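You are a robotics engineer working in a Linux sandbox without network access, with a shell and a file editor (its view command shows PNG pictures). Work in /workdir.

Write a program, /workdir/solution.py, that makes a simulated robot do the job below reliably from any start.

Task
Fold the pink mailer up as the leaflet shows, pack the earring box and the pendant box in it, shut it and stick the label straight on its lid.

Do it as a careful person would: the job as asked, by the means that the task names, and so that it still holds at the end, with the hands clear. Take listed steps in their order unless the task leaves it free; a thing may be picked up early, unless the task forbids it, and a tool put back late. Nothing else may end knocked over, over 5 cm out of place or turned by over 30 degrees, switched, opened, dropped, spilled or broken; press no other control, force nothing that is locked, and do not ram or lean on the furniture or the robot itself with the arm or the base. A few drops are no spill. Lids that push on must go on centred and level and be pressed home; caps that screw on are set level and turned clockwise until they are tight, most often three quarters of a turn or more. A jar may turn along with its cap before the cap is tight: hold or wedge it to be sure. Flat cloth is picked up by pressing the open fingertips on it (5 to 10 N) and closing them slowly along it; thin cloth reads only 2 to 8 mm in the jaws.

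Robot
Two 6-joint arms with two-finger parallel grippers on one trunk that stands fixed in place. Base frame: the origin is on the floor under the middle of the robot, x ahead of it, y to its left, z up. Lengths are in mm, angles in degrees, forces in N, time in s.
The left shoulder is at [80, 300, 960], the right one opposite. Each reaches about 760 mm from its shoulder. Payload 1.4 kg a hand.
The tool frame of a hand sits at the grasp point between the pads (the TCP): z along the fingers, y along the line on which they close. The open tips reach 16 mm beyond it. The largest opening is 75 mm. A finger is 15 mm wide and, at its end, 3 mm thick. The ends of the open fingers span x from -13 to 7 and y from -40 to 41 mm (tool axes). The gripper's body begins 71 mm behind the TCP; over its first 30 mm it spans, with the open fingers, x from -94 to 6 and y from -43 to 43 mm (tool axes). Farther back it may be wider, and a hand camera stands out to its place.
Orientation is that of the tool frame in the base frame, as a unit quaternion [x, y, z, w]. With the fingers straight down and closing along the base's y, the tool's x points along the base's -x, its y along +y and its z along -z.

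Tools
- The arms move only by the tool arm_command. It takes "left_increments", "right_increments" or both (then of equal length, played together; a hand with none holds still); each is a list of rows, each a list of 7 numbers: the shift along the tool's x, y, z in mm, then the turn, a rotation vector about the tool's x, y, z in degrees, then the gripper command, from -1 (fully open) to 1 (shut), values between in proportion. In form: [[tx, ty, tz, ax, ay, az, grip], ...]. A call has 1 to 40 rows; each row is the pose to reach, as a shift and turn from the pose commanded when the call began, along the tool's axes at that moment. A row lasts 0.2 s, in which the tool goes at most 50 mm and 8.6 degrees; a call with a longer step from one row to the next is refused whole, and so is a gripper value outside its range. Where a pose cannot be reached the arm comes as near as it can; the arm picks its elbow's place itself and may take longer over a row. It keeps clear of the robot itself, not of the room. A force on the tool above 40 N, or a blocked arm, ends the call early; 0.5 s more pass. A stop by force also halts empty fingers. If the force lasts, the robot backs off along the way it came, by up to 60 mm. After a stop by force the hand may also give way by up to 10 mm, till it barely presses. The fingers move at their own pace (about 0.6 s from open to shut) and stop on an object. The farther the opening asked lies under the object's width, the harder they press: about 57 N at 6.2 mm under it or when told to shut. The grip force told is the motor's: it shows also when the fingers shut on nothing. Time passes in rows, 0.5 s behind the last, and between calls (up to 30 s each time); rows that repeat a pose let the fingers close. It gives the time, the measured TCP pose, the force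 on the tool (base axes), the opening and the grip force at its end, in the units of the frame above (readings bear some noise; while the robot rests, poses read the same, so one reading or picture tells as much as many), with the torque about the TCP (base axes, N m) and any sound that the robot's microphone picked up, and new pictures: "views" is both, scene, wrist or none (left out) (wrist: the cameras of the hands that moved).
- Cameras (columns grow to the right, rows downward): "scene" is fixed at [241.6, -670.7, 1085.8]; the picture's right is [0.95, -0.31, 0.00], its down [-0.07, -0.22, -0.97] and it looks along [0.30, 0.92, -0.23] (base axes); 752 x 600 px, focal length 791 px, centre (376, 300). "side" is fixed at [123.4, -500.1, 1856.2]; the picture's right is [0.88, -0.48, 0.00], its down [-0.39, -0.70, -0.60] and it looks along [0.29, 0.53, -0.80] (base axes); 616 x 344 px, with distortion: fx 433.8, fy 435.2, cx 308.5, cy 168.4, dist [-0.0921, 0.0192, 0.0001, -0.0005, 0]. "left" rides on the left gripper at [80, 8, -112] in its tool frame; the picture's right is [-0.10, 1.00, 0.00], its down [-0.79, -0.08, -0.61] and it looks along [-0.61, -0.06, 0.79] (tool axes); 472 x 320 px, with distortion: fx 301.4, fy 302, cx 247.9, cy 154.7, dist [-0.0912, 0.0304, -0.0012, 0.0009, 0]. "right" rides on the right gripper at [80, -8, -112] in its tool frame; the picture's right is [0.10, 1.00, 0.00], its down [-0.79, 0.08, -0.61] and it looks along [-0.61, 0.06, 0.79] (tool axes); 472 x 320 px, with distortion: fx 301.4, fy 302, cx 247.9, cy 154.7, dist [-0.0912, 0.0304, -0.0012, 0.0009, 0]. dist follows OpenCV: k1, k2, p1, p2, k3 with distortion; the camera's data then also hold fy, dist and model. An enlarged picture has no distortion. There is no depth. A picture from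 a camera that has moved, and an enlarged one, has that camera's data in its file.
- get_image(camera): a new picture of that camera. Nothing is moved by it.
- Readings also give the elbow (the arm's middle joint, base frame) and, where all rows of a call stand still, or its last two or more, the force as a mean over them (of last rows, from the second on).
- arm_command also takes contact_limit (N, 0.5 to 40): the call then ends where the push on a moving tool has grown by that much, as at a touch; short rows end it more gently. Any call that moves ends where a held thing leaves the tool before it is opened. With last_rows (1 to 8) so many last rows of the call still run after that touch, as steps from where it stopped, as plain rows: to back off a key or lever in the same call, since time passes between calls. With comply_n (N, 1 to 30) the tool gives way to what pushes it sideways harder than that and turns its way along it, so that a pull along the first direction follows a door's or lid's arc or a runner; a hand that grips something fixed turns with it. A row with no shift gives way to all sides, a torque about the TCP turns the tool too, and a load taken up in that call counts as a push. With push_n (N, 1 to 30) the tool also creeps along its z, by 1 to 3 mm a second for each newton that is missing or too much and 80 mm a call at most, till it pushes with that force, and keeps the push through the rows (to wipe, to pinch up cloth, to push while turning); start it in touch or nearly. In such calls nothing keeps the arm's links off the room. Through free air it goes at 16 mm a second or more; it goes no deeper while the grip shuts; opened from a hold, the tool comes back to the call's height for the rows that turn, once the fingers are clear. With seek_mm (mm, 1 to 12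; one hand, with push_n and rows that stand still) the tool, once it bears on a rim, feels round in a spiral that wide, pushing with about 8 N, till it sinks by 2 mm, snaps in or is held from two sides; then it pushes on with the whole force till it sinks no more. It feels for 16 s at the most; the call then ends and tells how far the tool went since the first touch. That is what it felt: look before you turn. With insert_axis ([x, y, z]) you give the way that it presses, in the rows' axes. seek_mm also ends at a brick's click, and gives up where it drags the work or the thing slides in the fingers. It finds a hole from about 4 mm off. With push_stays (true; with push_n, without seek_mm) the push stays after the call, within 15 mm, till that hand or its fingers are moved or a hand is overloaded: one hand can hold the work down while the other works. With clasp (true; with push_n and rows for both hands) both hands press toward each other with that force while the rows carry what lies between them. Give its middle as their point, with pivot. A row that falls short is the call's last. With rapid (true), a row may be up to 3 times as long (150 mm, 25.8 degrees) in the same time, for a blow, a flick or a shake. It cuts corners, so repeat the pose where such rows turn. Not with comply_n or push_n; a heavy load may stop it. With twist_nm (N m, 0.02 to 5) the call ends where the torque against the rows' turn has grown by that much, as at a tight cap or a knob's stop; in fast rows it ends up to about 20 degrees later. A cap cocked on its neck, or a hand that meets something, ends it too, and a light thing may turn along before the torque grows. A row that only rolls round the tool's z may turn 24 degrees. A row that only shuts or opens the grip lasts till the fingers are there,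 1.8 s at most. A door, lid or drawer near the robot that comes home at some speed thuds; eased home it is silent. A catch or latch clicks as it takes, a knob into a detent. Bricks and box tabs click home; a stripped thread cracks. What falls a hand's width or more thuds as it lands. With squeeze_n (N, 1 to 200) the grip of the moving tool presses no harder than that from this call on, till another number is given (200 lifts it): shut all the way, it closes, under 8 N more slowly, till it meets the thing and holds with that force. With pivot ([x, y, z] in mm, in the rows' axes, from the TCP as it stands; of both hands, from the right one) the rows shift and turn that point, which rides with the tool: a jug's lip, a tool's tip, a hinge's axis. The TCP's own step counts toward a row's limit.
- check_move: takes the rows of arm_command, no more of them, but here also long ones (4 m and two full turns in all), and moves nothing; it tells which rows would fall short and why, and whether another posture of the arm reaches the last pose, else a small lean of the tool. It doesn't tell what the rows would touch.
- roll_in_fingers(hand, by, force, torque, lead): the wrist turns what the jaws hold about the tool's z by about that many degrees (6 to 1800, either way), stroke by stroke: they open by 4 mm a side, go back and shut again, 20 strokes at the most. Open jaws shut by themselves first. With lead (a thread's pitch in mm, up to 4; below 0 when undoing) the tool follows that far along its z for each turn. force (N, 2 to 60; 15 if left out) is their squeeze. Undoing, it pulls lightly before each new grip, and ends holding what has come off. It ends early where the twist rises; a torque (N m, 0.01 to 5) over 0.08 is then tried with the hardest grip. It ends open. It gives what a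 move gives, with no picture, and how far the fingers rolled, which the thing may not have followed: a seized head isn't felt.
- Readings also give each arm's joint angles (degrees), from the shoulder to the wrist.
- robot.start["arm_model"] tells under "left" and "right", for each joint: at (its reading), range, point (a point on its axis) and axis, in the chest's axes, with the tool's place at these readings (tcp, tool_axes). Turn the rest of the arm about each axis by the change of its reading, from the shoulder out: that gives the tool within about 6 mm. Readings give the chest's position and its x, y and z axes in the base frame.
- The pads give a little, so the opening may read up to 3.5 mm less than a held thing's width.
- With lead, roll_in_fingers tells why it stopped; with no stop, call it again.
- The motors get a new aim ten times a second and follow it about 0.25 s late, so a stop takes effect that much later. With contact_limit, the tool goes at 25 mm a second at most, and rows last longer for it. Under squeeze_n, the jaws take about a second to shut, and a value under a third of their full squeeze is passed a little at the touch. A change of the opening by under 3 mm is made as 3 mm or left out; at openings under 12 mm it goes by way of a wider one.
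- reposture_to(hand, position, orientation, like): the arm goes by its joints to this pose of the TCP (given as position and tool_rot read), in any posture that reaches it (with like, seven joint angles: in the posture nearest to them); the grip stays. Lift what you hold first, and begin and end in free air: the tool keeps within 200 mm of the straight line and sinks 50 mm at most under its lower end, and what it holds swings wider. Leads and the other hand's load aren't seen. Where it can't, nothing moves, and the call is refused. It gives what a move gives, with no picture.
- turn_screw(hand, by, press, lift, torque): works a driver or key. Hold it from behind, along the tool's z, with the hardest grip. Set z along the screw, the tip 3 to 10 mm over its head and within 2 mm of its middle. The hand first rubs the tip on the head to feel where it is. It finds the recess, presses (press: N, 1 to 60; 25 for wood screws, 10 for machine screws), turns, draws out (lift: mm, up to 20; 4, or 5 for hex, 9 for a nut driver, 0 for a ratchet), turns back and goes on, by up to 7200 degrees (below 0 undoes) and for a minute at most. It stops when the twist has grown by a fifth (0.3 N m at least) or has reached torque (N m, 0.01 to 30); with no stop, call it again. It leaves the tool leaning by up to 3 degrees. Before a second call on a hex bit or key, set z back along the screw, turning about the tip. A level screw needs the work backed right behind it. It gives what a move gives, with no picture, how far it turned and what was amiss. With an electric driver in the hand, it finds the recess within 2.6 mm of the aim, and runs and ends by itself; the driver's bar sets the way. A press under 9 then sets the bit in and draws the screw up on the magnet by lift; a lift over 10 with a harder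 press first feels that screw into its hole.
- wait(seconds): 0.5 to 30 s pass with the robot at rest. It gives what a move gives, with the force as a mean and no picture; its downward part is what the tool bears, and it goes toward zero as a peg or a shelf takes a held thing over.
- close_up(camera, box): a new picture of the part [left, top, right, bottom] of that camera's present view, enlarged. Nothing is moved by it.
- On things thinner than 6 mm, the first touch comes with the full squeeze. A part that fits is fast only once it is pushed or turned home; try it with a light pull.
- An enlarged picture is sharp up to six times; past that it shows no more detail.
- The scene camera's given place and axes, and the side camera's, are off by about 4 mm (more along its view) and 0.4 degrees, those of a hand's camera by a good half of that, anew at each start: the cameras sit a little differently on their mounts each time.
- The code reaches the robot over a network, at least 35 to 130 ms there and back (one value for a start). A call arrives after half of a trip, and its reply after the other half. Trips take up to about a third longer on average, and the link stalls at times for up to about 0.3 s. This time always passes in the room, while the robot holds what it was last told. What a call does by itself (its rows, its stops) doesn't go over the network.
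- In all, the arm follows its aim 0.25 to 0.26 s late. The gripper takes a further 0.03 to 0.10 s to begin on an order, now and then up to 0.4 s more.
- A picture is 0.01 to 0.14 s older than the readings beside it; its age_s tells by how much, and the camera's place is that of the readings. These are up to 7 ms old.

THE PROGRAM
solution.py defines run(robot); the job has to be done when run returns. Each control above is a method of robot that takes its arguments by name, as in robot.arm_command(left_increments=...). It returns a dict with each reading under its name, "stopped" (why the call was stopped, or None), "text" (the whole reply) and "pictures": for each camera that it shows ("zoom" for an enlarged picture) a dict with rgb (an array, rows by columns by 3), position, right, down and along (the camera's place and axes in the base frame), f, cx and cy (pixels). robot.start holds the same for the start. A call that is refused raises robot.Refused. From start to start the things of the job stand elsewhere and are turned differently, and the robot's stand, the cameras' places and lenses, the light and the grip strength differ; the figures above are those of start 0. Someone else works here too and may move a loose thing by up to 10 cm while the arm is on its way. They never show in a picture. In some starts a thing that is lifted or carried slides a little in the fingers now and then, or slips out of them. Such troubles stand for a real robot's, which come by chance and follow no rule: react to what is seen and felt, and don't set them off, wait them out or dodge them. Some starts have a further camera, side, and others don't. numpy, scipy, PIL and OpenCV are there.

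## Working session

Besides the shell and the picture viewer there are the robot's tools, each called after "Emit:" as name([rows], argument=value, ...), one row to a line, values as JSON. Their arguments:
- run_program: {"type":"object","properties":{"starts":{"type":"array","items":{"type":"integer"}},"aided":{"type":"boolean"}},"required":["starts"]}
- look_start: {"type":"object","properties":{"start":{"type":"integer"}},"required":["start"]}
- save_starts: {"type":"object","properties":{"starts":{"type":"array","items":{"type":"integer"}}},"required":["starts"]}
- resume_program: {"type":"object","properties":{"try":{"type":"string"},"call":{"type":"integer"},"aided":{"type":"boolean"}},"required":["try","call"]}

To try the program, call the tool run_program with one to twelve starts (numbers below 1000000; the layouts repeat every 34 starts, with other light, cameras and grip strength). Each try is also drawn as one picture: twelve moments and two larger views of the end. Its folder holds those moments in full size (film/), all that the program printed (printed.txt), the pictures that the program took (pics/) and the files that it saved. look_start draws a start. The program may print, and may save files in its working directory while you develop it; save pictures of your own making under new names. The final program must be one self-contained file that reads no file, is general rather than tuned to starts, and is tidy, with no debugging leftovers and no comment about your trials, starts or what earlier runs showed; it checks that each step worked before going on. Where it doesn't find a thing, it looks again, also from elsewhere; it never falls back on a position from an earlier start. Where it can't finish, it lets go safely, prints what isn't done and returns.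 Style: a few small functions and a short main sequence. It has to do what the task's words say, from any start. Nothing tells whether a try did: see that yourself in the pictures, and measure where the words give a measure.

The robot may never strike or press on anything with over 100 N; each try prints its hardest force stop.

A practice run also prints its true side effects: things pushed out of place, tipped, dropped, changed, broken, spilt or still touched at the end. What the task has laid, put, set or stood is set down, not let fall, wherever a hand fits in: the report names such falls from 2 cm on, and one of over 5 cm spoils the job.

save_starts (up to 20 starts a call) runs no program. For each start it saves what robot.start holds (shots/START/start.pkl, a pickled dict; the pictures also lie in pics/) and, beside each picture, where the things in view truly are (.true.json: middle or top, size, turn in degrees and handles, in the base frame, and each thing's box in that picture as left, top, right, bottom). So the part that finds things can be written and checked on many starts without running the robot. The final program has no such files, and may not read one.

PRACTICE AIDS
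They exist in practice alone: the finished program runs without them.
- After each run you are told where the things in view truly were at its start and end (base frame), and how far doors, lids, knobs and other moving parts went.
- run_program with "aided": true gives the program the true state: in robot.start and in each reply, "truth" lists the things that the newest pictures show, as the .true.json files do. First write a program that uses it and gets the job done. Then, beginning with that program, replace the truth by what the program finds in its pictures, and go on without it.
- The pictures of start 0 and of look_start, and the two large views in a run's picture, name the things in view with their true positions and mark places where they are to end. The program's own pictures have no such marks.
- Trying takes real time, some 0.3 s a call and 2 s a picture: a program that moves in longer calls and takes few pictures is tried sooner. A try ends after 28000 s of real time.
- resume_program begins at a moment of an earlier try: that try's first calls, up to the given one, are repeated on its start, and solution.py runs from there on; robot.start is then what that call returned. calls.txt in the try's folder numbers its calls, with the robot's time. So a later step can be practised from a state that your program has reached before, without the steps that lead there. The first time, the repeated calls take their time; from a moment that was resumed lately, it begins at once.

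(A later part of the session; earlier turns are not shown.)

Emit:
resume_program(try="103_start45", call=246, aided=true)

```text
start 45: the program ran to its end; ended at 744 s after 56 calls; force stops 0; side effects: none; picture: runs/105_start45/film.png
truly, at the start (base frame, mm): pink mailer middle [320.0, 170.0, 741.0], turned -108.0 degrees; earring box middle [328.0, 339.0, 751.0], turned 101.0 degrees; pink mailer inside top [324.0, 169.0, 742.0], turned -108.0 degrees; pendant box middle [524.0, 206.0, 751.0], turned 105.0 degrees; label middle [464.0, -223.0, 802.0], turned -109.0 degrees; pink mailer right inner wall middle [268.0, 6.0, 741.0], turned to -0.0 degrees (shut 90.0, open 0.0); pink mailer right wall top middle [277.0, 36.0, 741.0], turned to -0.0 degrees (shut 90.0, open 0.0); pink mailer right outer wall middle [287.0, 65.0, 741.0], turned to -0.0 degrees (shut 90.0, open 0.0); pink mailer right back ear middle [364.0, 51.0, 741.0], turned to 0.0 degrees (shut 90.0, open 0.0); pink mailer right front ear middle [215.0, 98.0, 741.0], turned to -0.0 degrees (shut 90.0, open 0.0); pink mailer right lid wing middle [444.0, 32.0, 741.0], turned to 0.0 degrees (shut 90.0, open 0.0); pink mailer left front ear middle [276.0, 290.0, 741.0], turned to -0.0 degrees (shut 90.0, open 0.0); pink mailer left outer wall middle [353.0, 275.0, 741.0], turned to -0.0 degrees (shut 90.0, open 0.0); pink mailer back wall middle [396.0, 146.0, 741.0], turned to -0.0 degrees (shut 90.0, open 0.0); pink mailer left wall top middle [363.0, 305.0, 741.0], turned to -0.0 degrees (shut 90.0, open 0.0); pink mailer front wall middle [244.0, 194.0, 741.0], turned to 0.0 degrees (shut 90.0, open 0.0)
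truly, at the end (base frame, mm): pink mailer middle [323.0, 84.0, 771.0], turned -85.0 degrees; earring box middle [262.0, 456.0, 749.0], turned 58.0 degrees; pendant box middle [523.0, 345.0, 749.0], turned 108.0 degrees; label middle [464.0, -223.0, 802.0], turned -109.0 degrees; pink mailer left front ear middle [309.0, 162.0, 811.0], turned to 89.5 degrees (shut 90.0, open 0.0); pink mailer front wall middle [299.0, 82.0, 825.0], turned to 88.8 degrees (shut 90.0, open 0.0); pink mailer left outer wall middle [314.0, 193.0, 771.0], turned to 0.5 degrees (shut 90.0, open 0.0); pink mailer left wall top middle [312.0, 225.0, 771.0], turned to 0.2 degrees (shut 90.0, open 0.0); pink mailer right wall top middle [361.0, -31.0, 810.0], turned to 31.7 degrees (shut 90.0, open 0.0); pink mailer right front ear middle [323.0, 5.0, 811.0], turned to 90.0 degrees (shut 90.0, open 0.0); pink mailer right inner wall middle [367.0, -4.0, 820.0], turned to 75.0 degrees (shut 90.0, open 0.0); pink mailer left inner wall middle [310.0, 255.0, 772.0], turned to 0.2 degrees (shut 90.0, open 0.0); pink mailer left back ear middle [385.0, 168.0, 763.0], turned to 89.5 degrees (shut 90.0, open 0.0); pink mailer right outer wall middle [345.0, -14.0, 789.0], turned to 51.5 degrees (shut 90.0, open 0.0); pink mailer back wall middle [393.0, 90.0, 741.0], turned to 36.3 degrees (shut 90.0, open 0.0); pink mailer right back ear middle [398.0, 11.0, 763.0], turned to 87.8 degrees (shut 90.0, open 0.0)
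truly, parts that move: pink mailer right inner wall turns from 90 (shut) to 0 (open) degrees: -0 at the start, -0 to 127.2 on the way, 75 at the end; pink mailer right wall top turns from 90 (shut) to 0 (open) degrees: -0 at the start, -0 to 56.5 on the way, 31.7 at the end; pink mailer right outer wall turns from 90 (shut) to 0 (open) degrees: -0 at the start, -0 to 90.4 on the way, 51.5 at the end; pink mailer right back ear turns from 90 (shut) to 0 (open) degrees: 0 at the start, 0 to 98 on the way, 87.8 at the end; pink mailer right front ear turns from 90 (shut) to 0 (open) degrees: -0 at the start, -0 to 91.1 on the way, 90 at the end; pink mailer right lid wing turns from 90 (shut) to 0 (open) degrees: 0 at the start, 0 to 0.7 on the way, 0.7 at the end; pink mailer left front ear turns from 90 (shut) to 0 (open) degrees: -0 at the start, -0 to 90.7 on the way, 89.5 at the end; pink mailer left outer wall turns from 90 (shut) to 0 (open) degrees: -0 at the start, -0 to 0.9 on the way, 0.5 at the end
302 GAVE UP the mailer is not clear to see
```

```bash
cd /workdir && python ns.py 105 45
```

```text
== 105_start45 247 eased w1.8 g10.4 f[0.1, 2.8, 6.0] B76.1 z741.0 [80.4 27.6 20.3] M346,85,-83 | 248 pressed w1.8 g10.5 f[-1.8, 1.2, 7.6] B76.1 z741.0 [80.2 26.8 19.6] | 249 pressed w1.9 g10.5 f[-0.6, 2.0, 9.5] B76.3 z741.0 [79.5 26.1 19.3] | 250 tight w1.1 g58.9 f[-1.5, 2.3, 10.4] B76.4 z741.0 [79.8 26.1 18.8] | 251 free w1.1 g59.3 f[-2.0, 2.7, 1.5] B76.7 z742.0 [80.7 30.5 21.9] | 252 back w1.0 g58.3 f[0.2, 0.6, -2.6] B70.7 z744.0 [80.6 36.2 27.9] B71 M351,86,-84 | 253 roll lBE93 rFE91 rBE98 rO90 rT52 rI60 M335,96,-90 | 256 pinched 5.9 rBE90 rI127 M337,90,-89 | 258 seated 6.2 | 260 pinched 5.7 lBE89 M336,85,-89 | 262 seated 5.6 | 264 eased rT40 rI113 | 265 pinched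 5.7 rT53 rI127 M334,82,-88 | 267 seated 5.7 B74 rI124 | 269 pinched 5.8 | 271 seated 5.7 rT56 | 273 pinched 5.8 B77 rT53 M332,78,-89 | 275 seated 5.6 | 277 pinched 5.8 | 279 seated 5.7 B80 | 289 fit pink 600 291 B36 rO52 rT32 rI75 M325,82,-85 | 289 fit pink 600 290 | 302 fit pink 1391 495 | 302 fit pink 1391 532 | 302 GAVE UP the mailer is not clear to see
```

```bash
cd /workdir && cat src/c_fold.py
```

```text
INNER = 1
FLIP = np.diag([1, -1, 1, 1])
LABEL_PLACE = pose((22, 0, 58))
CARD_WIDTHS, BOX_WIDTHS = (0.3, 9), (43, 53)


def ahead(pitch, lean=0):
    return turn(Y, lean) @ pointing(90, pitch)


def spoke(angle):
    return np.array([np.cos(np.radians(angle)), 0, np.sin(np.radians(angle))])


def press(body, arm, frame, u, v, R, force):
    body.hop(arm, way(frame, (u, v, 12), R))
    body.go(arm, way(frame, (u, v, 1), R, speed=2.5), way(frame, (u, v, 1), R, push=-force * Z, speed=3))


def pinch(body, arm, grip, up=45, back=25):
    """Takes a standing wall between the fingers and shuts them on it."""
    body.hop(arm, grip.backed(up, back))
    body.go(arm, grip, *[replace(grip, opening=0, speed=4)] * 4)
    body.feel(arm, *CARD_WIDTHS)


def let_go(body, arm, up=55, back=25, opening=32):
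    body.go(arm, arm.at.backed(0), *[replace(arm.at.backed(0), opening=opening, speed=4)] * 2)
    body.go(arm, arm.at.backed(up, back), squeeze_n=200)


def pry(body, arm, hinge, radius, pitch):
    """Lifts a flat flap by the friction of a fingertip on its edge and gets under it. The flap lies along the first axis of hinge."""
    R = ahead(pitch, -12)
    body.hop(arm, way(hinge, (radius + 10, 0, 10), R))
    body.go(arm, way(hinge, (radius + 9, 0, 2), R, speed=3), way(hinge, (radius + 8, 0, -1), R, push=-3 * Z, speed=2.5),
            *[way(hinge, (radius - 2, 0, -1), R, push=(-5.5, 0, -3), speed=2)] * 2)
    body.note('edge', hinge, arm)
    body.go(arm, way(hinge, (radius - 2, 0, -1), R, push=(-3.5, 0, -3), speed=2),
            *(way(hinge, radius * spoke(a), ahead(pitch, min(-12, -4 - 0.65 * a)), push=-3.5 * spoke(a) + (a > 3) * spoke(a + 90), speed=3)
              for a in range(3, 40, 9)))
    body.note('pried', hinge, arm)
    body.expect(arm, 19, 'the ear slipped off the fingertip')
    body.go(arm, way(hinge, (radius + 18) * spoke(33), R, speed=6))
    R = ahead(pitch, 2)
    body.go(arm, way(hinge, (radius + 22) * spoke(25), R), way(hinge, (radius + 14, 0, 8), R),
            way(hinge, (radius + 11, 0, 2), R, speed=2.5), way(hinge, (radius - 2, 0, 2), R, push=-2.5 * X, speed=3))


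def slip_under(body, arm, helper, hinge, under, width=162, angle=8, force=3, hold=5):
    """Gets a finger under a flat flap: the other hand rocks the mailer up about its edge, width behind the hinge, and down again."""
    edge, held = hinge @ pose(-width * X), helper.at
    body.hop(arm, under.carried(pose(30 * hinge[:3, 0]), speed=None))
    body.go(helper, held.carried(edge @ pose(R=turn(Y, -angle)) @ inverse(edge), push=-force * Z, speed=3))
    body.go(arm, under)
    body.go(helper, replace(held, push=-hold * Z, speed=3))
    body.note('under', hinge, arm)
    body.feel(helper, *CARD_WIDTHS)


def crease(body, arm, hinge, radius, pitch, seconds, effort, lean=0):
    """From under a flap, turns it right over and presses it flat, so that it springs back to upright. A finger that lags pushes harder."""
    extra = 0.5
    for angles in np.split(np.linspace(20, 160, 13), (5, 8, 10)):
        body.go(arm, *(way(hinge, radius * spoke(a) - 10 * spoke(max(a, 90)), ahead(pitch, max(lean, a / 8)), speed=4 + a / 40,
                           push=-np.clip(5 - a / 15, 0, 2.5) * spoke(a) + (extra + effort * a / 160) * spoke(a + 90)) for a in angles))
        extra += max(0, (arm.at.point - arm.fingertip) @ hinge[:3, :3] @ spoke(angles[-1] + 90) - 4) / 10
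        body.note('arc %.0f %.1f' % (angles[-1], extra), hinge, arm)
    R = ahead(pitch, 20)
    body.go(arm, way(hinge, (14 - radius, 0, 4), R, push=-6 * Z, speed=3))
    body.note('flat', hinge, arm)
    body.expect(arm, 23, 'the flap did not go over')
    body.wait(seconds)
    body.go(arm, *(way(hinge, (radius - 8) * spoke(a), R, speed=8) for a in (150, 120, 90)), way(hinge, (radius + 10) * spoke(65), R, speed=8))


def pinch_fold(body, arm, hinge, start, pitch):
    """Leads a flap round its upright hinge with one finger and pinches it flat. It turns from the first axis to the second."""
    def at(x, y, opening, speed=8):
        return way(hinge, (x, y, 0), pointing(180, pitch), opening, finger=-1, speed=speed)
    body.hop(arm, at(*start, 0, None))
    body.go(arm, at(32, -21, 0), at(35, 6, 20), at(22, 26, 40), at(2, 33, 46), at(-16, 29, 40))
    body.go(arm, at(-24, 15, 22), *[at(-26, 0, 0)] * 3)
    body.note('flat %.1f' % arm.width)
    body.go(arm, at(-22, 21, 26), at(-3, 31, 42), at(22, 26, 50))
    body.go(arm, arm.at.above(110))


def on_back_ear(frame, angle, point, R, opening, **more):
    """A grip on a back ear, with the back wall at an angle."""
    return way(frame, np.array([77.5, 51, 1]) + turn(X, angle) @ (0, *point), R, opening, **more)


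def on_front_wall(frame):
    return way(frame, (50, -50, 40), pointing(180, 45), 34)


def on_side_wall(frame, pitch):
    return way(frame, (78.4, 25 * np.tan(np.radians(pitch)) - 50, 33), ahead(pitch), 36)


def crease_back_ear(body, mailer, side, pitch, across, facing, heading, v, slant):
    arm, helper = body.pair(side)
    frame = own(mailer, arm) @ np.diag([across, 1, 1, 1])
    hinge = frame @ pose((78.4, 70, 0)) @ np.diag([1, facing, 1, 1])
    press(body, helper, frame, -50, v, pointing(heading, slant), 15)
    pry(body, arm, hinge, 47.1, pitch)
    crease(body, arm, hinge, 47.1, max(pitch, 30), 0.5, 0.7)
    body.park(arm, mailer)
    return {('back ear', side * across): 90}


def crease_other_back_ear(body, mailer, side):
    arm, helper = body.pair(side)
    hinge = own(mailer, arm) @ pose((78.4, 74, 0))
    pinch(body, helper, on_front_wall(own(mailer, helper)))
    slip_under(body, arm, helper, hinge, way(hinge, (38, 0, 6), ahead(35, 15), speed=6))
    crease(body, arm, hinge, 47.1, 35, 0.5, 0.7)
    body.park(arm, mailer)
    let_go(body, helper)
    return {('back ear', side): 90}


def crease_front_wall(body, mailer, side, pitch):
    """The other hand holds the standing back ear so low and so far forward that its fingertips also keep the floor down."""
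    arm, helper = body.pair(side)
    hinge = own(mailer, arm) @ pose((30, -51, 0), turn(Z, -90)) @ FLIP
    grip = way(own(mailer, helper), (77.5, 38 + pitch / 4.5, 1), ahead(pitch), 26, push=-3 * Z, speed=2.5)
    body.hop(helper, grip.backed(10))
    body.go(helper, grip, *[replace(grip, opening=0)] * 4)
    body.note('held %.1f' % helper.width, own(mailer, helper), helper)
    body.feel(helper, *CARD_WIDTHS)
    slip_under(body, arm, helper, hinge, way(hinge, (46, 0, 7), ahead(32, 24), speed=6), 314, 7, 0, 11)
    crease(body, arm, hinge, 57.3, 32, 4, 2.4, 22)
    body.go(arm, arm.at.carried(pose(-50 * hinge[:3, 1] + 25 * Z), speed=None))
    body.park(arm, mailer)
    let_go(body, helper)
    return {'front': 92, ('front ear', 1): -40, ('front ear', -1): -40}


def fold_front_ear(body, mailer, side):
    arm, helper = body.pair(side)
    pinch(body, helper, on_front_wall(own(mailer, helper)))
    pinch_fold(body, arm, own(mailer, arm) @ pose((78.4, -51, 25)), (14, -44), 45)
    let_go(body, helper)
    return {('front ear', side): 90}


def raise_back_wall(body, mailer, side):
    """Turns the back wall up by one ear and then the other, and locks it with a side wall."""
    first, second = body.pair(side)
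    for arm, point, angles, pitch in ((first, (25, 14), (0, 46), 12), (second, (20, 24), (46, 92), -34)):
        frame = own(mailer, arm)
        pinch(body, arm, on_back_ear(frame, angles[0], point, ahead(pitch + angles[0]), 34))
        if arm is second:
            let_go(body, first)
            body.park(first, mailer)
        body.go(arm, *(on_back_ear(frame, a, point, ahead(pitch + a), 0, speed=5) for a in np.linspace(*angles, 5)[1:]))
    body.go(second, on_back_ear(frame, 86, point, ahead(pitch + 86), 0, speed=5))
    body.note('back up')
    return {'back': 88, **roll_side_wall(body, mailer, side)}


def roll_other_wall(body, mailer, side, pitch):
    helper = body.pair(side)[1]
    pinch(body, helper, on_side_wall(own(mailer, helper), pitch))
    return roll_side_wall(body, mailer, side)


def roll_side_wall(body, mailer, side):
    """With the mailer in the other hand, lifts a side wall, rolls it over the ears and seats its tab.

    If the tab does not click, an ear may stand proud: the other hand then eases its grip and presses what it holds down on the floor."""
    arm, helper = body.pair(side)
    hinge = own(mailer, arm) @ pose(80.8 * X)

    def at(u, z, lean, opening, speed=6, **more):
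        return way(hinge, (u, -8, z), ahead(30, lean), opening, INNER, speed=speed, **more)
    slip_under(body, arm, helper, hinge, at(111, 8, 22, 0))
    body.go(arm, at(108, 24, 22, 0), at(98, 45, 22, 0), at(84, 67, 22, 0), at(62, 86, 22, 0), at(35, 92, 22, 10), at(13, 89, 22, 25),
            at(-26, 83, 22, 52), at(-43, 62, 20, 55), at(-39, 38, 15, 46))
    body.note('roll')
    body.go(helper, helper.at.backed(0))
    body.go(arm, at(-33, 22, 13, 40), at(-24, 12, 10, 30, 4), at(-24, 12, 10, 30))
    body.heard_click()
    for attempt in range(6):
        if attempt == 2:
            body.go(helper, *[helper.at] * 3, replace(helper.at, push=-6 * Z), squeeze_n=8)
            body.note('eased')
        body.go(arm, at(-6, 14, 4, 9, 3), *[at(-2.4, 14, 4, 0)] * 4)
        body.note('pinched %.1f' % arm.width)
        body.go(arm, *[at(-2.4, 14, 4, 0)] * 3, at(-2.4, 8, 4, 0, 1, push=-6 * Z), squeeze_n=2)
        body.go(arm, *[at(-2.4, 8, 4, 0)] * 3, squeeze_n=200)
        body.note('seated %.1f' % arm.width)
        body.go(arm, *[at(-22, 12, 10, 30, 4)] * 3)
        if body.heard_click():
            break
    body.go(arm, at(-22, 70, 10, 32))
    body.park(arm, mailer)
    let_go(body, helper)
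    return {('wall', side): 90}


def lid_frame(mailer, angle=0):
    """The lid's hinge, with the third axis along the lid and the second out of its outer face."""
    return mailer @ pose((0, 52, 59), turn(X, angle))


def tuck_frame(mailer, lid, angle):
    return lid_frame(mailer, lid) @ pose(99.6 * Z, turn(X, angle))


def fold_wing(body, mailer, side):
    arm, helper = body.pair(side)
    hinge = lid_frame(own(mailer, arm)) @ pose((72.5, 0, 62)) @ FLIP
    body.hop(arm, way(hinge, (90, -25, 0), pointing(180, 55)))
    pinch(body, helper, way(lid_frame(own(mailer, helper)), (42, 0, 83), pointing(180, 53), 60), 5, 95)
    pinch_fold(body, arm, hinge, (70, -25), 55)
    let_go(body, helper, 5, 95)
    return {('wing', side): 90, 'lid': 0}


def bend_tuck(body, mailer, side):
    """Creases the tuck flap and the lid only so far that both keep their spring."""
    arm, helper = body.pair(side)

    def at(lid, angle, back=0, down=0, opening=0):
        grip = way(tuck_frame(own(mailer, arm), lid, angle), (48, 0, 30), pointing(180, 50), opening, speed=5)
        return replace(grip, push=mailer[:3, :3] @ (0, back, -down))
    body.hop(arm, at(-3, 0, opening=60).backed(5, 60))
    pinch(body, helper, on_front_wall(own(mailer, helper)))
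    body.go(helper, replace(helper.at, push=-7 * Z))
    pinch(body, arm, at(-3, 0, opening=60), 5, 60)
    body.go(arm, at(-20, 20, 3.4, 1), at(-32, 55, 3.4, 2), at(-42, 102, 3.3, 3))
    body.note('tuck bent')
    body.go(arm, at(-20, 70, 0.5, 0.5), at(-3, 62, -1), at(14, 54, -1.2), at(-4, 58))
    let_go(body, arm, 0, 50, 24)
    body.park(arm, mailer)
    let_go(body, helper, 30, 50)
    return {'tuck': 50, 'lid': 0}


def shut_lid(body, mailer, side):
    """Shuts the lid with the fingers astride its front crease: one bends the tuck flap, the other leads the lid.

    The other hand first bars the way of a wing, so that the lid cannot run ahead of the flap, and then keeps the mailer from sliding."""
    arm, helper = body.pair(side)

    def astride(front, rear, force, speed=4):
        lean = np.degrees(np.arctan2(*np.subtract(rear, front)[:0:-1]))
        return way(own(mailer, arm), front, turn(X, lean) @ pointing(180, 54), np.linalg.norm(np.subtract(rear, front)), 1, -force * Z, speed)

    def at(lid, angle, on_tuck, on_lid, clear=0, force=3.3, speed=4):
        return astride(apply(tuck_frame(pose(), lid, angle), (0, 1, on_tuck)), apply(lid_frame(pose(), lid), (0, 1 + clear, on_lid)), force, speed)
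    bar = way(lid_frame(own(mailer, helper), 22), (52, -58, 42), pointing(180, 54))
    body.hop(helper, bar.backed(0, 50))
    body.go(helper, bar)
    body.hop(arm, at(-9, 50, 44, 116, 19, 0, None), 205)
    for stage in ((6, 60, 42, 96, 14, 0.8), (16, 76, 39, 82, 8, 1.2), (20, 96, 37, 72, 6, 2.3), (23, 109, 37, 64, 3, 2.8)):
        body.go(arm, at(*stage))
        body.note(stage[:2], tuck_truth(arm), arm)
    hold = way(own(mailer, helper), (55, -51, 43), pointing(180, 54), 26)
    body.go(helper, hold.backed(28), hold, *[replace(hold, opening=0, push=-2 * Z, speed=7)] * 2)
    body.note('held %.1f' % helper.width)
    for stage in ((38, 111, 35, 59), (49, 114, 33, 57)):
        body.go(arm, at(*stage))
        body.note(stage[:2], tuck_truth(arm), arm)
    let_go(body, helper, 10, 80, 14)
    body.go(arm, at(58, 115, 32, 56), at(72, 114, 26, 54))
    body.note((72, 114), tuck_truth(arm), arm)
    body.go(arm, astride((0, -68, 72), (0, -6, 68), 4, 3))
    body.note('tucked')
    body.go(arm, astride((0, -66, 72), (0, -12, 59), 4), astride((0, -45, 63), (0, -30, 59), 5))
    body.note('shut')
    body.go(arm, arm.at.backed(0), replace(arm.at.backed(12), speed=4))
    let_go(body, arm, 10, 100, 70)
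    return {'lid': 93, 'tuck': 85}


def on_box(frame, height, R, opening, **more):
    return way(frame, (0, 2, height + abs(R[2, 1]) * max(opening, 48) / 2), R, opening, **more)


def pick_box(body, frame, R):
    body.hop(body.left, on_box(frame, 35, R, 75), 80)
    body.go(body.left, on_box(frame, 8, R, 75, speed=5), on_box(frame, 3, R, 75, speed=2.5, push=-2 * Z), *[on_box(frame, 3, R, 0, speed=8, push=-Z)] * 3, squeeze_n=25)
    body.note('gripped', frame, body.left)
    body.feel(body.left, *BOX_WIDTHS)
    body.go(body.left, on_box(frame, 42, R, 0, speed=8))
    body.note('box %.1f' % body.left.width)
    body.feel(body.left, *BOX_WIDTHS)


def set_box_down(body, frame, R):
    body.go(body.left, on_box(frame, 42, R, 0, speed=8))
    body.note('box %.1f' % body.left.width)
    body.feel(body.left, *BOX_WIDTHS)
    body.go(body.left, on_box(frame, 4, R, 0, speed=2.5, push=-2 * Z), *[on_box(frame, 4, R, 58, speed=20)] * 4)
    body.go(body.left, body.left.at.above(80), squeeze_n=200)


PACKING = ahead(33)


def put_box_in(body, mailer, side):
    place, R = pose((33 * side, 3, 4), turn(Y, -9 * side)), PACKING
    body.hop(body.left, on_box(mailer @ pose((-170, -15, 0)) @ place, 85, R, 0), 85)
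    body.go(body.left, on_box(mailer @ pose((0, -12, 0)) @ place, 85, R, 0), on_box(mailer @ place, 70, R, 0))
    set_box_down(body, mailer @ place, R)


def on_label(frame, grip, v, z, pitch, opening, **more):
    """The fingers lie in the label's plane with the axes grip, and are then tipped down to a pitch."""
    return way(frame, (9.5 * grip[0, 0], v, z), turn(X, pitch - 90) @ grip, opening, **more)


def peel_label(body, label, grip, pitch):
    """The fingers rise as they shut, since they bend the label's free end up."""
    arm = body.right
    body.hop(arm, on_label(label, grip, -56, 4, pitch, 28), 100)
    body.go(arm, on_label(label, grip, -25, 1, pitch, 28, speed=5), on_label(label, grip, -24, 6, pitch, 28, speed=3))
    body.go(arm, *[on_label(label, grip, -24, 10, pitch, 0, speed=20)] * 5)
    body.go(arm, on_label(label, grip, -22, 20, pitch, 0, speed=3), on_label(label, grip, -12, 70, pitch, 0, speed=5))
    body.note('peeled %.1f' % arm.width)


def stick_label(body, mailer, grip):
    """Lays the label on the lid from its far end, and holds it there with the other hand while the fingers draw out."""
    arm, helper, place = body.right, body.left, mailer @ LABEL_PLACE
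    body.hop(arm, on_label(place, grip, -11, 80, 50, 0), 137)
    body.go(arm, on_label(place, grip, -6, 51, 50, 0), on_label(place, grip, -6, 44, 50, 0, speed=2))
    body.go(arm, *(on_label(place, grip, 39 - 63 * spoke(a)[0], 62 * spoke(a)[2], 50 + (45 - a) / 8, 0, speed=3) for a in (35, 25, 15, 5)))
    for v in (30, 12):
        press(body, helper, place, 0, v, pointing(-10, 62), 10)
    body.go(arm, *[on_label(place, grip, -21, 8, 50, 12, speed=4)] * 3)
    body.go(arm, *(on_label(place, grip, v, z, 35, 12, speed=2) for v, z in ((-31, 9), (-65, 9), (-69, 30))))
    body.park(helper, mailer)
    press(body, arm, place, 0, -30, pointing(110, 25), 6)
```

```bash
cd /workdir && cat x2.py && cat ed.py && cat pl.py
```

```text
def trial(job):
    body=job.body;arm=body.right;grip=job.label_grips()[0][0]
    job.look_at(job.label,arm);_,(label,grip,pitch)=job.peeling(grip);note(f'pitch {pitch} {grip[:,2]}')
    def N(t): note(f"{t} w{arm.width} g{LOG[-1]['right_grip_force']} f{LOG[-1]['right_wrist_force']}",label,arm)
    def P(): body.robot.close_up(camera='scene',box=[int(x) for x in np.r_[c-(70,70),c+(70,40)]])
    c=job.pictures(job.cameras[2:])[0].pixels(label[:3,3])
    body.hop(arm, on_label(label, grip, -56, 4, pitch, 28), 100)
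    body.go(arm, on_label(label, grip, -25, 1, pitch, 28, speed=5));N('in');P()
    body.go(arm, *[on_label(label, grip, -25, 1, pitch, 0, speed=20)] * 5,squeeze_n=7);N('shut');P()
    for v,z in ((-24,6),(-24,10),(-22,20)): body.go(arm, on_label(label, grip, v, z, pitch, 0, speed=3));N('up');P()
    body.go(arm,on_label(label, grip, -12, 70, pitch, 0, speed=5),squeeze_n=200);N('off');P()
    stick_label(body,job.mailer.frame,grip);job.is_labelled()
def sub(f,a,b,n=1):
    p=f'/workdir/src/{f}.py';s=open(p).read()
    assert s.count(a)>=1,(f,a)
    assert n==0 or s.count(a)==n,(f,a,s.count(a))
    open(p,'w').write(s.replace(a,b))
import re
def fn(f,name,new):
    """replace a top-level def/class or method by name"""
    p=f'/workdir/src/{f}.py';L=open(p).read().split('\n')
    i=[k for k,l in enumerate(L) if re.match(r'\s*(def|class) '+name+r'\b',l)];assert len(i)==1,(name,i);i=i[0]
    ind=len(L[i])-len(L[i].lstrip());j=i+1
    while j<len(L) and (not L[j].strip() or len(L[j])-len(L[j].lstrip())>ind): j+=1
    if new:
        while not L[j-1].strip(): j-=1
    L[i:j]=new.strip('\n').split('\n') if new else [];open(p,'w').write('\n'.join(L))
"""label pinch table"""
import sys,glob,re,numpy as np,tr
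g0=tr.module()
for d in sorted(sum([glob.glob(f'runs/{a}*') for a in sys.argv[1:]],[])):
    try: N=open(d+'/notes.txt').read()
    except OSError: continue
    for m in re.finditer(r'(\d+) peeled',N):
        n=int(m[1]);o=[];g0.TRUTH.clear()
        for g,job,l in tr.replay(d[5:],g0):
            if n-2<=l['n']<=n:
                F=g.inverse(g.true_frame('label'));a=job.body.right
                o.append(f"{g.apply(F,g.apply(a.pose,(6.5,0,16))).round(1)} w{a.width} g{l['right_grip_force']:.0f} f{(F[:3,:3]@l['right_wrist_force']).round(0)}")
                if l['n']==n-2: o.append('pitch %.0f'%np.degrees(np.arccos(-a.pose[2,2])))
            if l['n']>n: break
        print(d[5:],*o[:3],o[3].split(' w')[1][:8],re.findall(r'label (\[.*?\])',N)[-1:])
```

```bash
cd /workdir && cat src/a_arm.py
```

```text
import re
from contextlib import suppress
from copy import copy
from dataclasses import dataclass, field, replace
from functools import cached_property, partial
from itertools import product, takewhile

import cv2
import numpy as np
from scipy import ndimage, sparse
from scipy.optimize import least_squares
from scipy.sparse.csgraph import dijkstra
from scipy.spatial import cKDTree
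from scipy.spatial.transform import Rotation

HANDS = ('left', 'right')
TABLE = 740.0
X, Y, Z = np.eye(3)
JOINTS = [0, 1, 3, 4, 5, 6]
STIFFNESS = np.array([80, 80, 80, 10, 10, 10.0])
STRAIGHT_ELBOW = 33
WRIST = np.array([-44.05, 0, -166.3])
SHOULDER, UPPER_ARM, FOREARM, WRIST_LINK, WRIST_MOTOR = 40.9 + 20j, 264, 245 + 60j, 74, 74 - 70j
LAG, LAG_BY_LOAD = np.array([0.35, -0.08, 0.43, 0.6, 0.56, 0.62]), np.array([0, 3.4, 1.45, 3.9, 5.5, 0])
SAG, SAG_BY_LOAD = np.array([0.02, -0.19, 0.09, 0, 0.04, 0.05]), np.array([0, 1, 0.2, 0.6, 3.8, 0])
BACKLASH = np.array([0.19, 0.04, 0.02, 0.1, 0.1, 0.08])
DROOP = np.array([0, 1.2, 1, 4.3, 6, 2])
HAND_MIDDLE = np.array([-30, 0, -90])


class Mishap(Exception):
    """Something did not go as meant."""


def unit(v):
    v = np.asarray(v, float)
    return v / np.linalg.norm(v, axis=-1, keepdims=True)


def turn(axis, degrees):
    return cv2.Rodrigues(np.asarray(axis, float) * np.radians(degrees))[0]


def turn_of(R):
    return Rotation.from_matrix(R[:3, :3]).as_rotvec(degrees=True)


def pose(position=(0, 0, 0), R=np.eye(3)):
    T = np.eye(4)
    T[:3, :3], T[:3, 3] = R, position
    return T


def lying(x, y, yaw, height=0):
    return pose((x, y, TABLE + height), turn(Z, yaw))


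def place_of(frame):
    return np.array([*frame[:2, 3], np.degrees(np.arctan2(frame[1, 0], frame[0, 0]))])


def nudge(change):
    return pose(change[:3], turn(change[3:], 1))


def own(frame, arm):
    """The frame with its first axis toward the arm's own side."""
    return frame @ np.diag([arm.side, 1, 1, 1])


def inverse(T):
    return pose(-T[:3, :3].T @ T[:3, 3], T[:3, :3].T)


def apply(T, points):
    return np.asarray(points, float) @ T[:3, :3].T + T[:3, 3]


def shifted(T, shift):
    return pose(T[:3, 3] + shift, T[:3, :3])


def between(A, B, t):
    return pose(A[:3, 3] * (1 - t) + B[:3, 3] * t, A[:3, :3] @ turn(turn_of(inverse(A) @ B), t))


def apart(A, B):
    return np.linalg.norm(A[:3, 3] - B[:3, 3]), np.linalg.norm(turn_of(inverse(A) @ B))


def pointing(heading, pitch, roll=0):
    """Tool axes with the fingers raised by pitch from straight down toward heading."""
    return turn(Z, heading) @ turn(Y, -pitch) @ np.diag([-1.0, 1, -1]) @ turn(Z, roll)


@dataclass
class Way:
    """A waypoint: the point tip of the tool lies at point and pushes with push. speed is in mm a row, None for brisk."""
    point: np.ndarray
    R: np.ndarray
    opening: float
    tip: np.ndarray
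    push: np.ndarray = field(default_factory=lambda: np.zeros(3))
    speed: float = None

    @property
    def tool(self):
        return pose(self.point - self.R @ self.tip, self.R)

    def backed(self, up, back=0):
        """The waypoint so far above this one and back along the fingers, with no push."""
        return replace(self, point=self.point + up * Z - back * self.R[:, 2], push=np.zeros(3), speed=None)

    def above(self, height):
        return self.backed(max(0, TABLE + height - self.point[2]))

    def carried(self, motion, **changes):
        return replace(self, point=apply(motion, self.point), R=motion[:3, :3] @ self.R, **changes)


def way(frame, point, R, opening=0, finger=0, push=(0, 0, 0), speed=None):
    """A waypoint of a fingertip, given in a frame. In a mirrored frame it is the mirror image."""
    flip = np.sign(np.linalg.det(frame))
    return Way(apply(frame, point), frame[:3, :3] @ R @ np.diag([1, flip, 1]), opening,
               np.array([6.5, flip * finger * opening / 2, 16]), frame[:3, :3] @ push, speed)


class Arm:
    """One arm's kinematics, with the errors of its joints' zeros (offsets) and of its mounting (base)."""

    def __init__(self, name, start):
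        model, chest = start['arm_model'][name], np.array(start['chest position'])
        self.name = name
        self.side = 1 if name == 'right' else -1
        self.zero = np.array(model['at'])[JOINTS]
        self.points = np.array(model['point'])[JOINTS] + chest
        self.axes = unit(np.array(model['axis'])[JOINTS])
        self.low, self.high = np.array(model['range'])[JOINTS].T
        self.low[2] = STRAIGHT_ELBOW
        self.tool = pose(np.array(model['tcp']) + chest, Rotation.from_matrix(np.transpose(model['tool_axes'])).as_matrix())
        self.offsets, self.base = np.zeros(6), np.eye(4)
        self.read(start)
        self.aim, self.trend = self.joints, np.zeros(6)
        self.start_afresh(min(75.0, self.width))

    def read(self, reply):
        self.joints = np.array(reply[self.name + '_joint angles'])[JOINTS]
        self.width = reply[self.name + '_width']
        self.fell_short = any(key.startswith(self.name + ' hand out of reach') for key in reply)

    def start_afresh(self, opening):
        self.goal = self.links + self.offsets
        self.at = Way(self.pose[:3, 3], self.pose[:3, :3], opening, np.zeros(3))

    def load(self, joints):
        """The lever of the hand's weight about each joint, in metres."""
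        T, points, axes = self.chain(joints)
        return -np.cross(axes, apply(T, HAND_MIDDLE) - points)[:, 2] / 1000

    @property
    def links(self):
        """The joint angles as read, with what the gears give."""
        return self.joints + DROOP * self.load(self.joints) + BACKLASH * np.tanh(5 * (self.joints - self.aim))

    @property
    def pose(self):
        return self.forward(self.links + self.offsets)

    @property
    def fingertip(self):
        return apply(self.pose, self.at.tip)

    @property
    def miss(self):
        return np.linalg.norm(self.fingertip - self.at.point)

    @property
    def slack(self):
        return apart(self.forward(self.aim), self.forward(self.joints))[0]

    def chain(self, joints):
        R, t, points, axes = self.base[:3, :3], self.base[:3, 3], np.empty((6, 3)), np.empty((6, 3))
        for i, angle in enumerate(joints - self.zero):
            points[i], axes[i] = R @ self.points[i] + t, R @ self.axes[i]
            R = R @ turn(self.axes[i], angle)
            t = points[i] - R @ self.points[i]
        return pose(t, R) @ self.tool, points, axes

    def forward(self, joints):
        return self.chain(joints)[0]

    def solve(self, tools):
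        """The true joint angles for tool poses, and how many degrees they keep from their limits."""
        tools = inverse(self.base) @ tools
        x, y, z = np.moveaxis(tools[..., :3, :] @ (*WRIST, 1) - self.points[0], -1, 0)
        heading = np.arctan2(y, x)
        level = np.moveaxis(tools[..., 0, :3] + 1j * tools[..., 1, :3], -1, 0) * np.exp(-1j * heading)
        pitch = np.arctan2(-level[2].real, -tools[..., 2, 2])
        side, roll = -np.arcsin(level[2].imag), np.arctan2(level[0].imag, level[1].imag)
        span = z + 1j * np.hypot(x, y) - SHOULDER + WRIST_LINK * np.exp(1j * pitch)
        bend = np.arccos(np.clip((abs(span) ** 2 - UPPER_ARM ** 2 - abs(FOREARM) ** 2) / (2 * UPPER_ARM * abs(FOREARM)), -1, 1))
        shoulder = np.angle(span / (UPPER_ARM + abs(FOREARM) * np.exp(1j * bend)))
        elbow = bend + np.angle(FOREARM)
        joints = np.degrees(np.stack([self.side * heading, shoulder, elbow, pitch - shoulder - elbow + np.pi,
                                      self.side * side + np.pi / 2, self.side * roll], -1))
        return joints, np.minimum(joints - self.offsets - self.low, self.high + self.offsets - joints).min(-1)

    def forearm(self, joints):
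        """Points from the elbow to the wrist's motor."""
        heading, shoulder, elbow, wrist = np.exp(1j * np.radians(np.moveaxis(joints[..., None, :4] * (self.side, 1, 1, 1), -1, 0)))
        beyond = FOREARM.conjugate() * np.array([0.4, 0.6, 0.8, 1, 1]) + wrist * WRIST_MOTOR * np.array([0, 0, 0, 0, 1])
        span = SHOULDER + shoulder * (UPPER_ARM + elbow * beyond)
        return apply(self.base, self.points[0] + np.stack([span.imag * heading.real, span.imag * heading.imag, span.real], -1))

    def rows(self, start, end):
        """The rows between two waypoints. The tip goes straight and the hand turns as the joints would."""
        first, last = self.solve(np.array([start.tool, end.tool]))[0]
        size = max(np.linalg.norm(end.point - apply(start.tool, end.tip)), 0.5 * abs(end.opening - start.opening))
        least = max(apart(start.tool, end.tool)[1] / 4.5, abs(last - first).max() / 8, np.linalg.norm(end.push - start.push) / 2.5)
        if end.speed:
            shares = np.linspace(0, 1, int(max(size / end.speed, least)) + 2)
        else:
            shares = 0.5 - 0.5 * np.cos(np.linspace(0, np.pi, int(max(0.9 * np.sqrt(size), size / 23, least)) + 2))
        return [Way(start.point + t * (end.point - start.point), self.forward(first + t * (last - first))[:3, :3],
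                    start.opening + t * (end.opening - start.opening), start.tip + t * (end.tip - start.tip),
                    start.push + t * (end.push - start.push)) for t in shares[1:-1]] + [end]

    def aim_for(self, joints, row):
        """The joint command that takes the soft, sticky arm to the true angles joints with the row's push."""
        self.trend = np.clip(self.trend + (joints - self.goal) / 0.1, -1, 1)
        self.goal, self.at = joints, row
        T, points, axes = self.chain(joints)
        give = np.degrees(np.cross(axes, apply(T, row.tip) - points) @ row.push / 1000 / STIFFNESS)
        give /= max(1, *np.divide(apart(T, self.forward(joints + give)), (70, 13)))
        load = self.load(joints)
        aim = joints - self.offsets - SAG - (DROOP + SAG_BY_LOAD) * load + (BACKLASH + LAG + LAG_BY_LOAD * abs(load)) * self.trend + give
        return np.r_[np.clip(aim, self.low + 0.5, self.high - 0.5), row.opening]

    def follow(self, ways):
        for end in ways:
            for row in self.rows(self.at, end):
                unreachable(self, row, *self.solve(row.tool))
                yield self.aim_for(self.solve(row.tool)[0], row)


class Body:
    def __init__(self, robot):
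        self.robot = robot
        self.left, self.right = self.arms = [Arm(hand, robot.start) for hand in HANDS]
        self.clicked = False

    def hear(self, reply):
        for arm in self.arms:
            arm.read(reply)
        self.clicked |= 'click' in reply.get('heard', '')
        return reply['stopped']

    def send(self, aims, **options):
        """Plays rows of joint commands and openings, by arm."""
        rows = {arm: [np.r_[arm.aim, aims[arm][0][6]]] for arm in aims}
        for k in range(max(map(len, aims.values()))):
            ends = {arm: (rows[arm][-1], aim[min(k, len(aim) - 1)]) for arm, aim in aims.items()}
            size = max(max(np.divide(apart(arm.forward(a[:6]), arm.forward(b[:6])), (44, 7.6))) for arm, (a, b) in ends.items())
            for arm in aims:
                rows[arm] += list(np.linspace(*ends[arm], int(size) + 2)[1:])
        for first in range(1, max(map(len, rows.values())), 40):
            call = {}
            for arm in aims:
                part, back = rows[arm][first:first + 40], inverse(arm.forward(arm.aim))
                steps = [(back @ arm.forward(row[:6]), np.clip(1 - row[6] / 37.5, -1, 1)) for row in part]
                call[arm.name + '_increments'] = [np.r_[T[:3, 3], turn_of(T), grip].tolist() for T, grip in steps]
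                arm.aim = part[-1][:6]
            if stop := self.hear(self.robot.arm_command(**call, **options)):
                return self.after_stop(stop, {arm: rows[arm][first:] for arm in aims}, options)
            if any(arm.fell_short and arm.slack > 30 + 70 * arm.at.push.any() for arm in aims):
                self.break_off(aims, 'the arm cannot get there')
        for arm in aims:
            if arm.fell_short and arm.miss > 12:
                arm.aim = arm.aim + arm.links + arm.offsets - arm.goal

    def after_stop(self, stop, rows, options):
        """Card that flicks off a finger ends a call just as a lost load does. The move goes on; the fingers' width tells which it was."""
        note(stop)
        rest = {arm: [np.r_[arm.aim, arm.at.opening]] for arm in self.arms}
        for arm in self.arms:
            arm.aim = arm.joints
        if slip := re.search(r'row (\d+).*held thing', stop):
            return self.send({**rest, **{arm: rows[arm][int(slip[1]) - 1:] for arm in rows}}, **options)
        self.break_off(self.arms, stop)

    def break_off(self, arms, why):
        for arm in arms:
            arm.aim, arm.trend = arm.joints, np.zeros(6)
            arm.start_afresh(arm.at.opening)
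        raise Mishap(why)

    def go(self, arm, *ways, **options):
        self.send({arm: list(arm.follow(ways))}, **options)

    def together(self, frame, point, R):
        """Both arms at once, to mirrored waypoints."""
        self.send({arm: list(arm.follow([way(own(frame, arm), point, R)])) for arm in self.arms})

    def hop(self, arm, end, height=110):
        """Over everything to a waypoint."""
        self.go(arm, replace(arm.at, push=np.zeros(3)), arm.at.above(height), end.above(height), end)

    def park(self, arm, mailer):
        """To the place beside the mailer from where the hand's camera sees all of it."""
        frame = lying(*np.clip(mailer[:2, 3], (390, -90), (500, 110)), -90)
        self.hop(arm, way(own(frame, arm), (240, -80, 150), pointing(122, 38)))
        if arm.miss > 6:
            self.restate_aim(arm)

    def restate_aim(self, arm):
        """Rows count from the last command, which is unknown once a row has fallen short."""
        note(f'astray: {arm.miss:.1f}')
        aim = inverse(arm.base) @ arm.forward(arm.aim)
        with suppress(self.robot.Refused):
            self.hear(self.robot.reposture_to(hand=arm.name, position=aim[:3, 3].tolist(), like=np.insert(arm.aim, 2, 0).tolist(),
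                                              orientation=Rotation.from_matrix(aim[:3, :3]).as_quat().tolist()))
        note(f'now {arm.miss:.1f}')

    def wait(self, seconds):
        self.hear(self.robot.wait(seconds=seconds))

    def heard_click(self):
        """Whether a click was heard since this was last asked."""
        clicked, self.clicked = self.clicked, False
        return clicked

    def feel(self, arm, thinnest, thickest):
        if not thinnest <= arm.width <= thickest:
            raise Mishap(f'the {arm.name} fingers stand {arm.width} mm apart')

    def expect(self, arm, tolerance, otherwise):
        if arm.miss > tolerance:
            raise Mishap(otherwise)

    def pair(self, side):
        """The arm of a side and the other one."""
        return self.arms[::-side]
```

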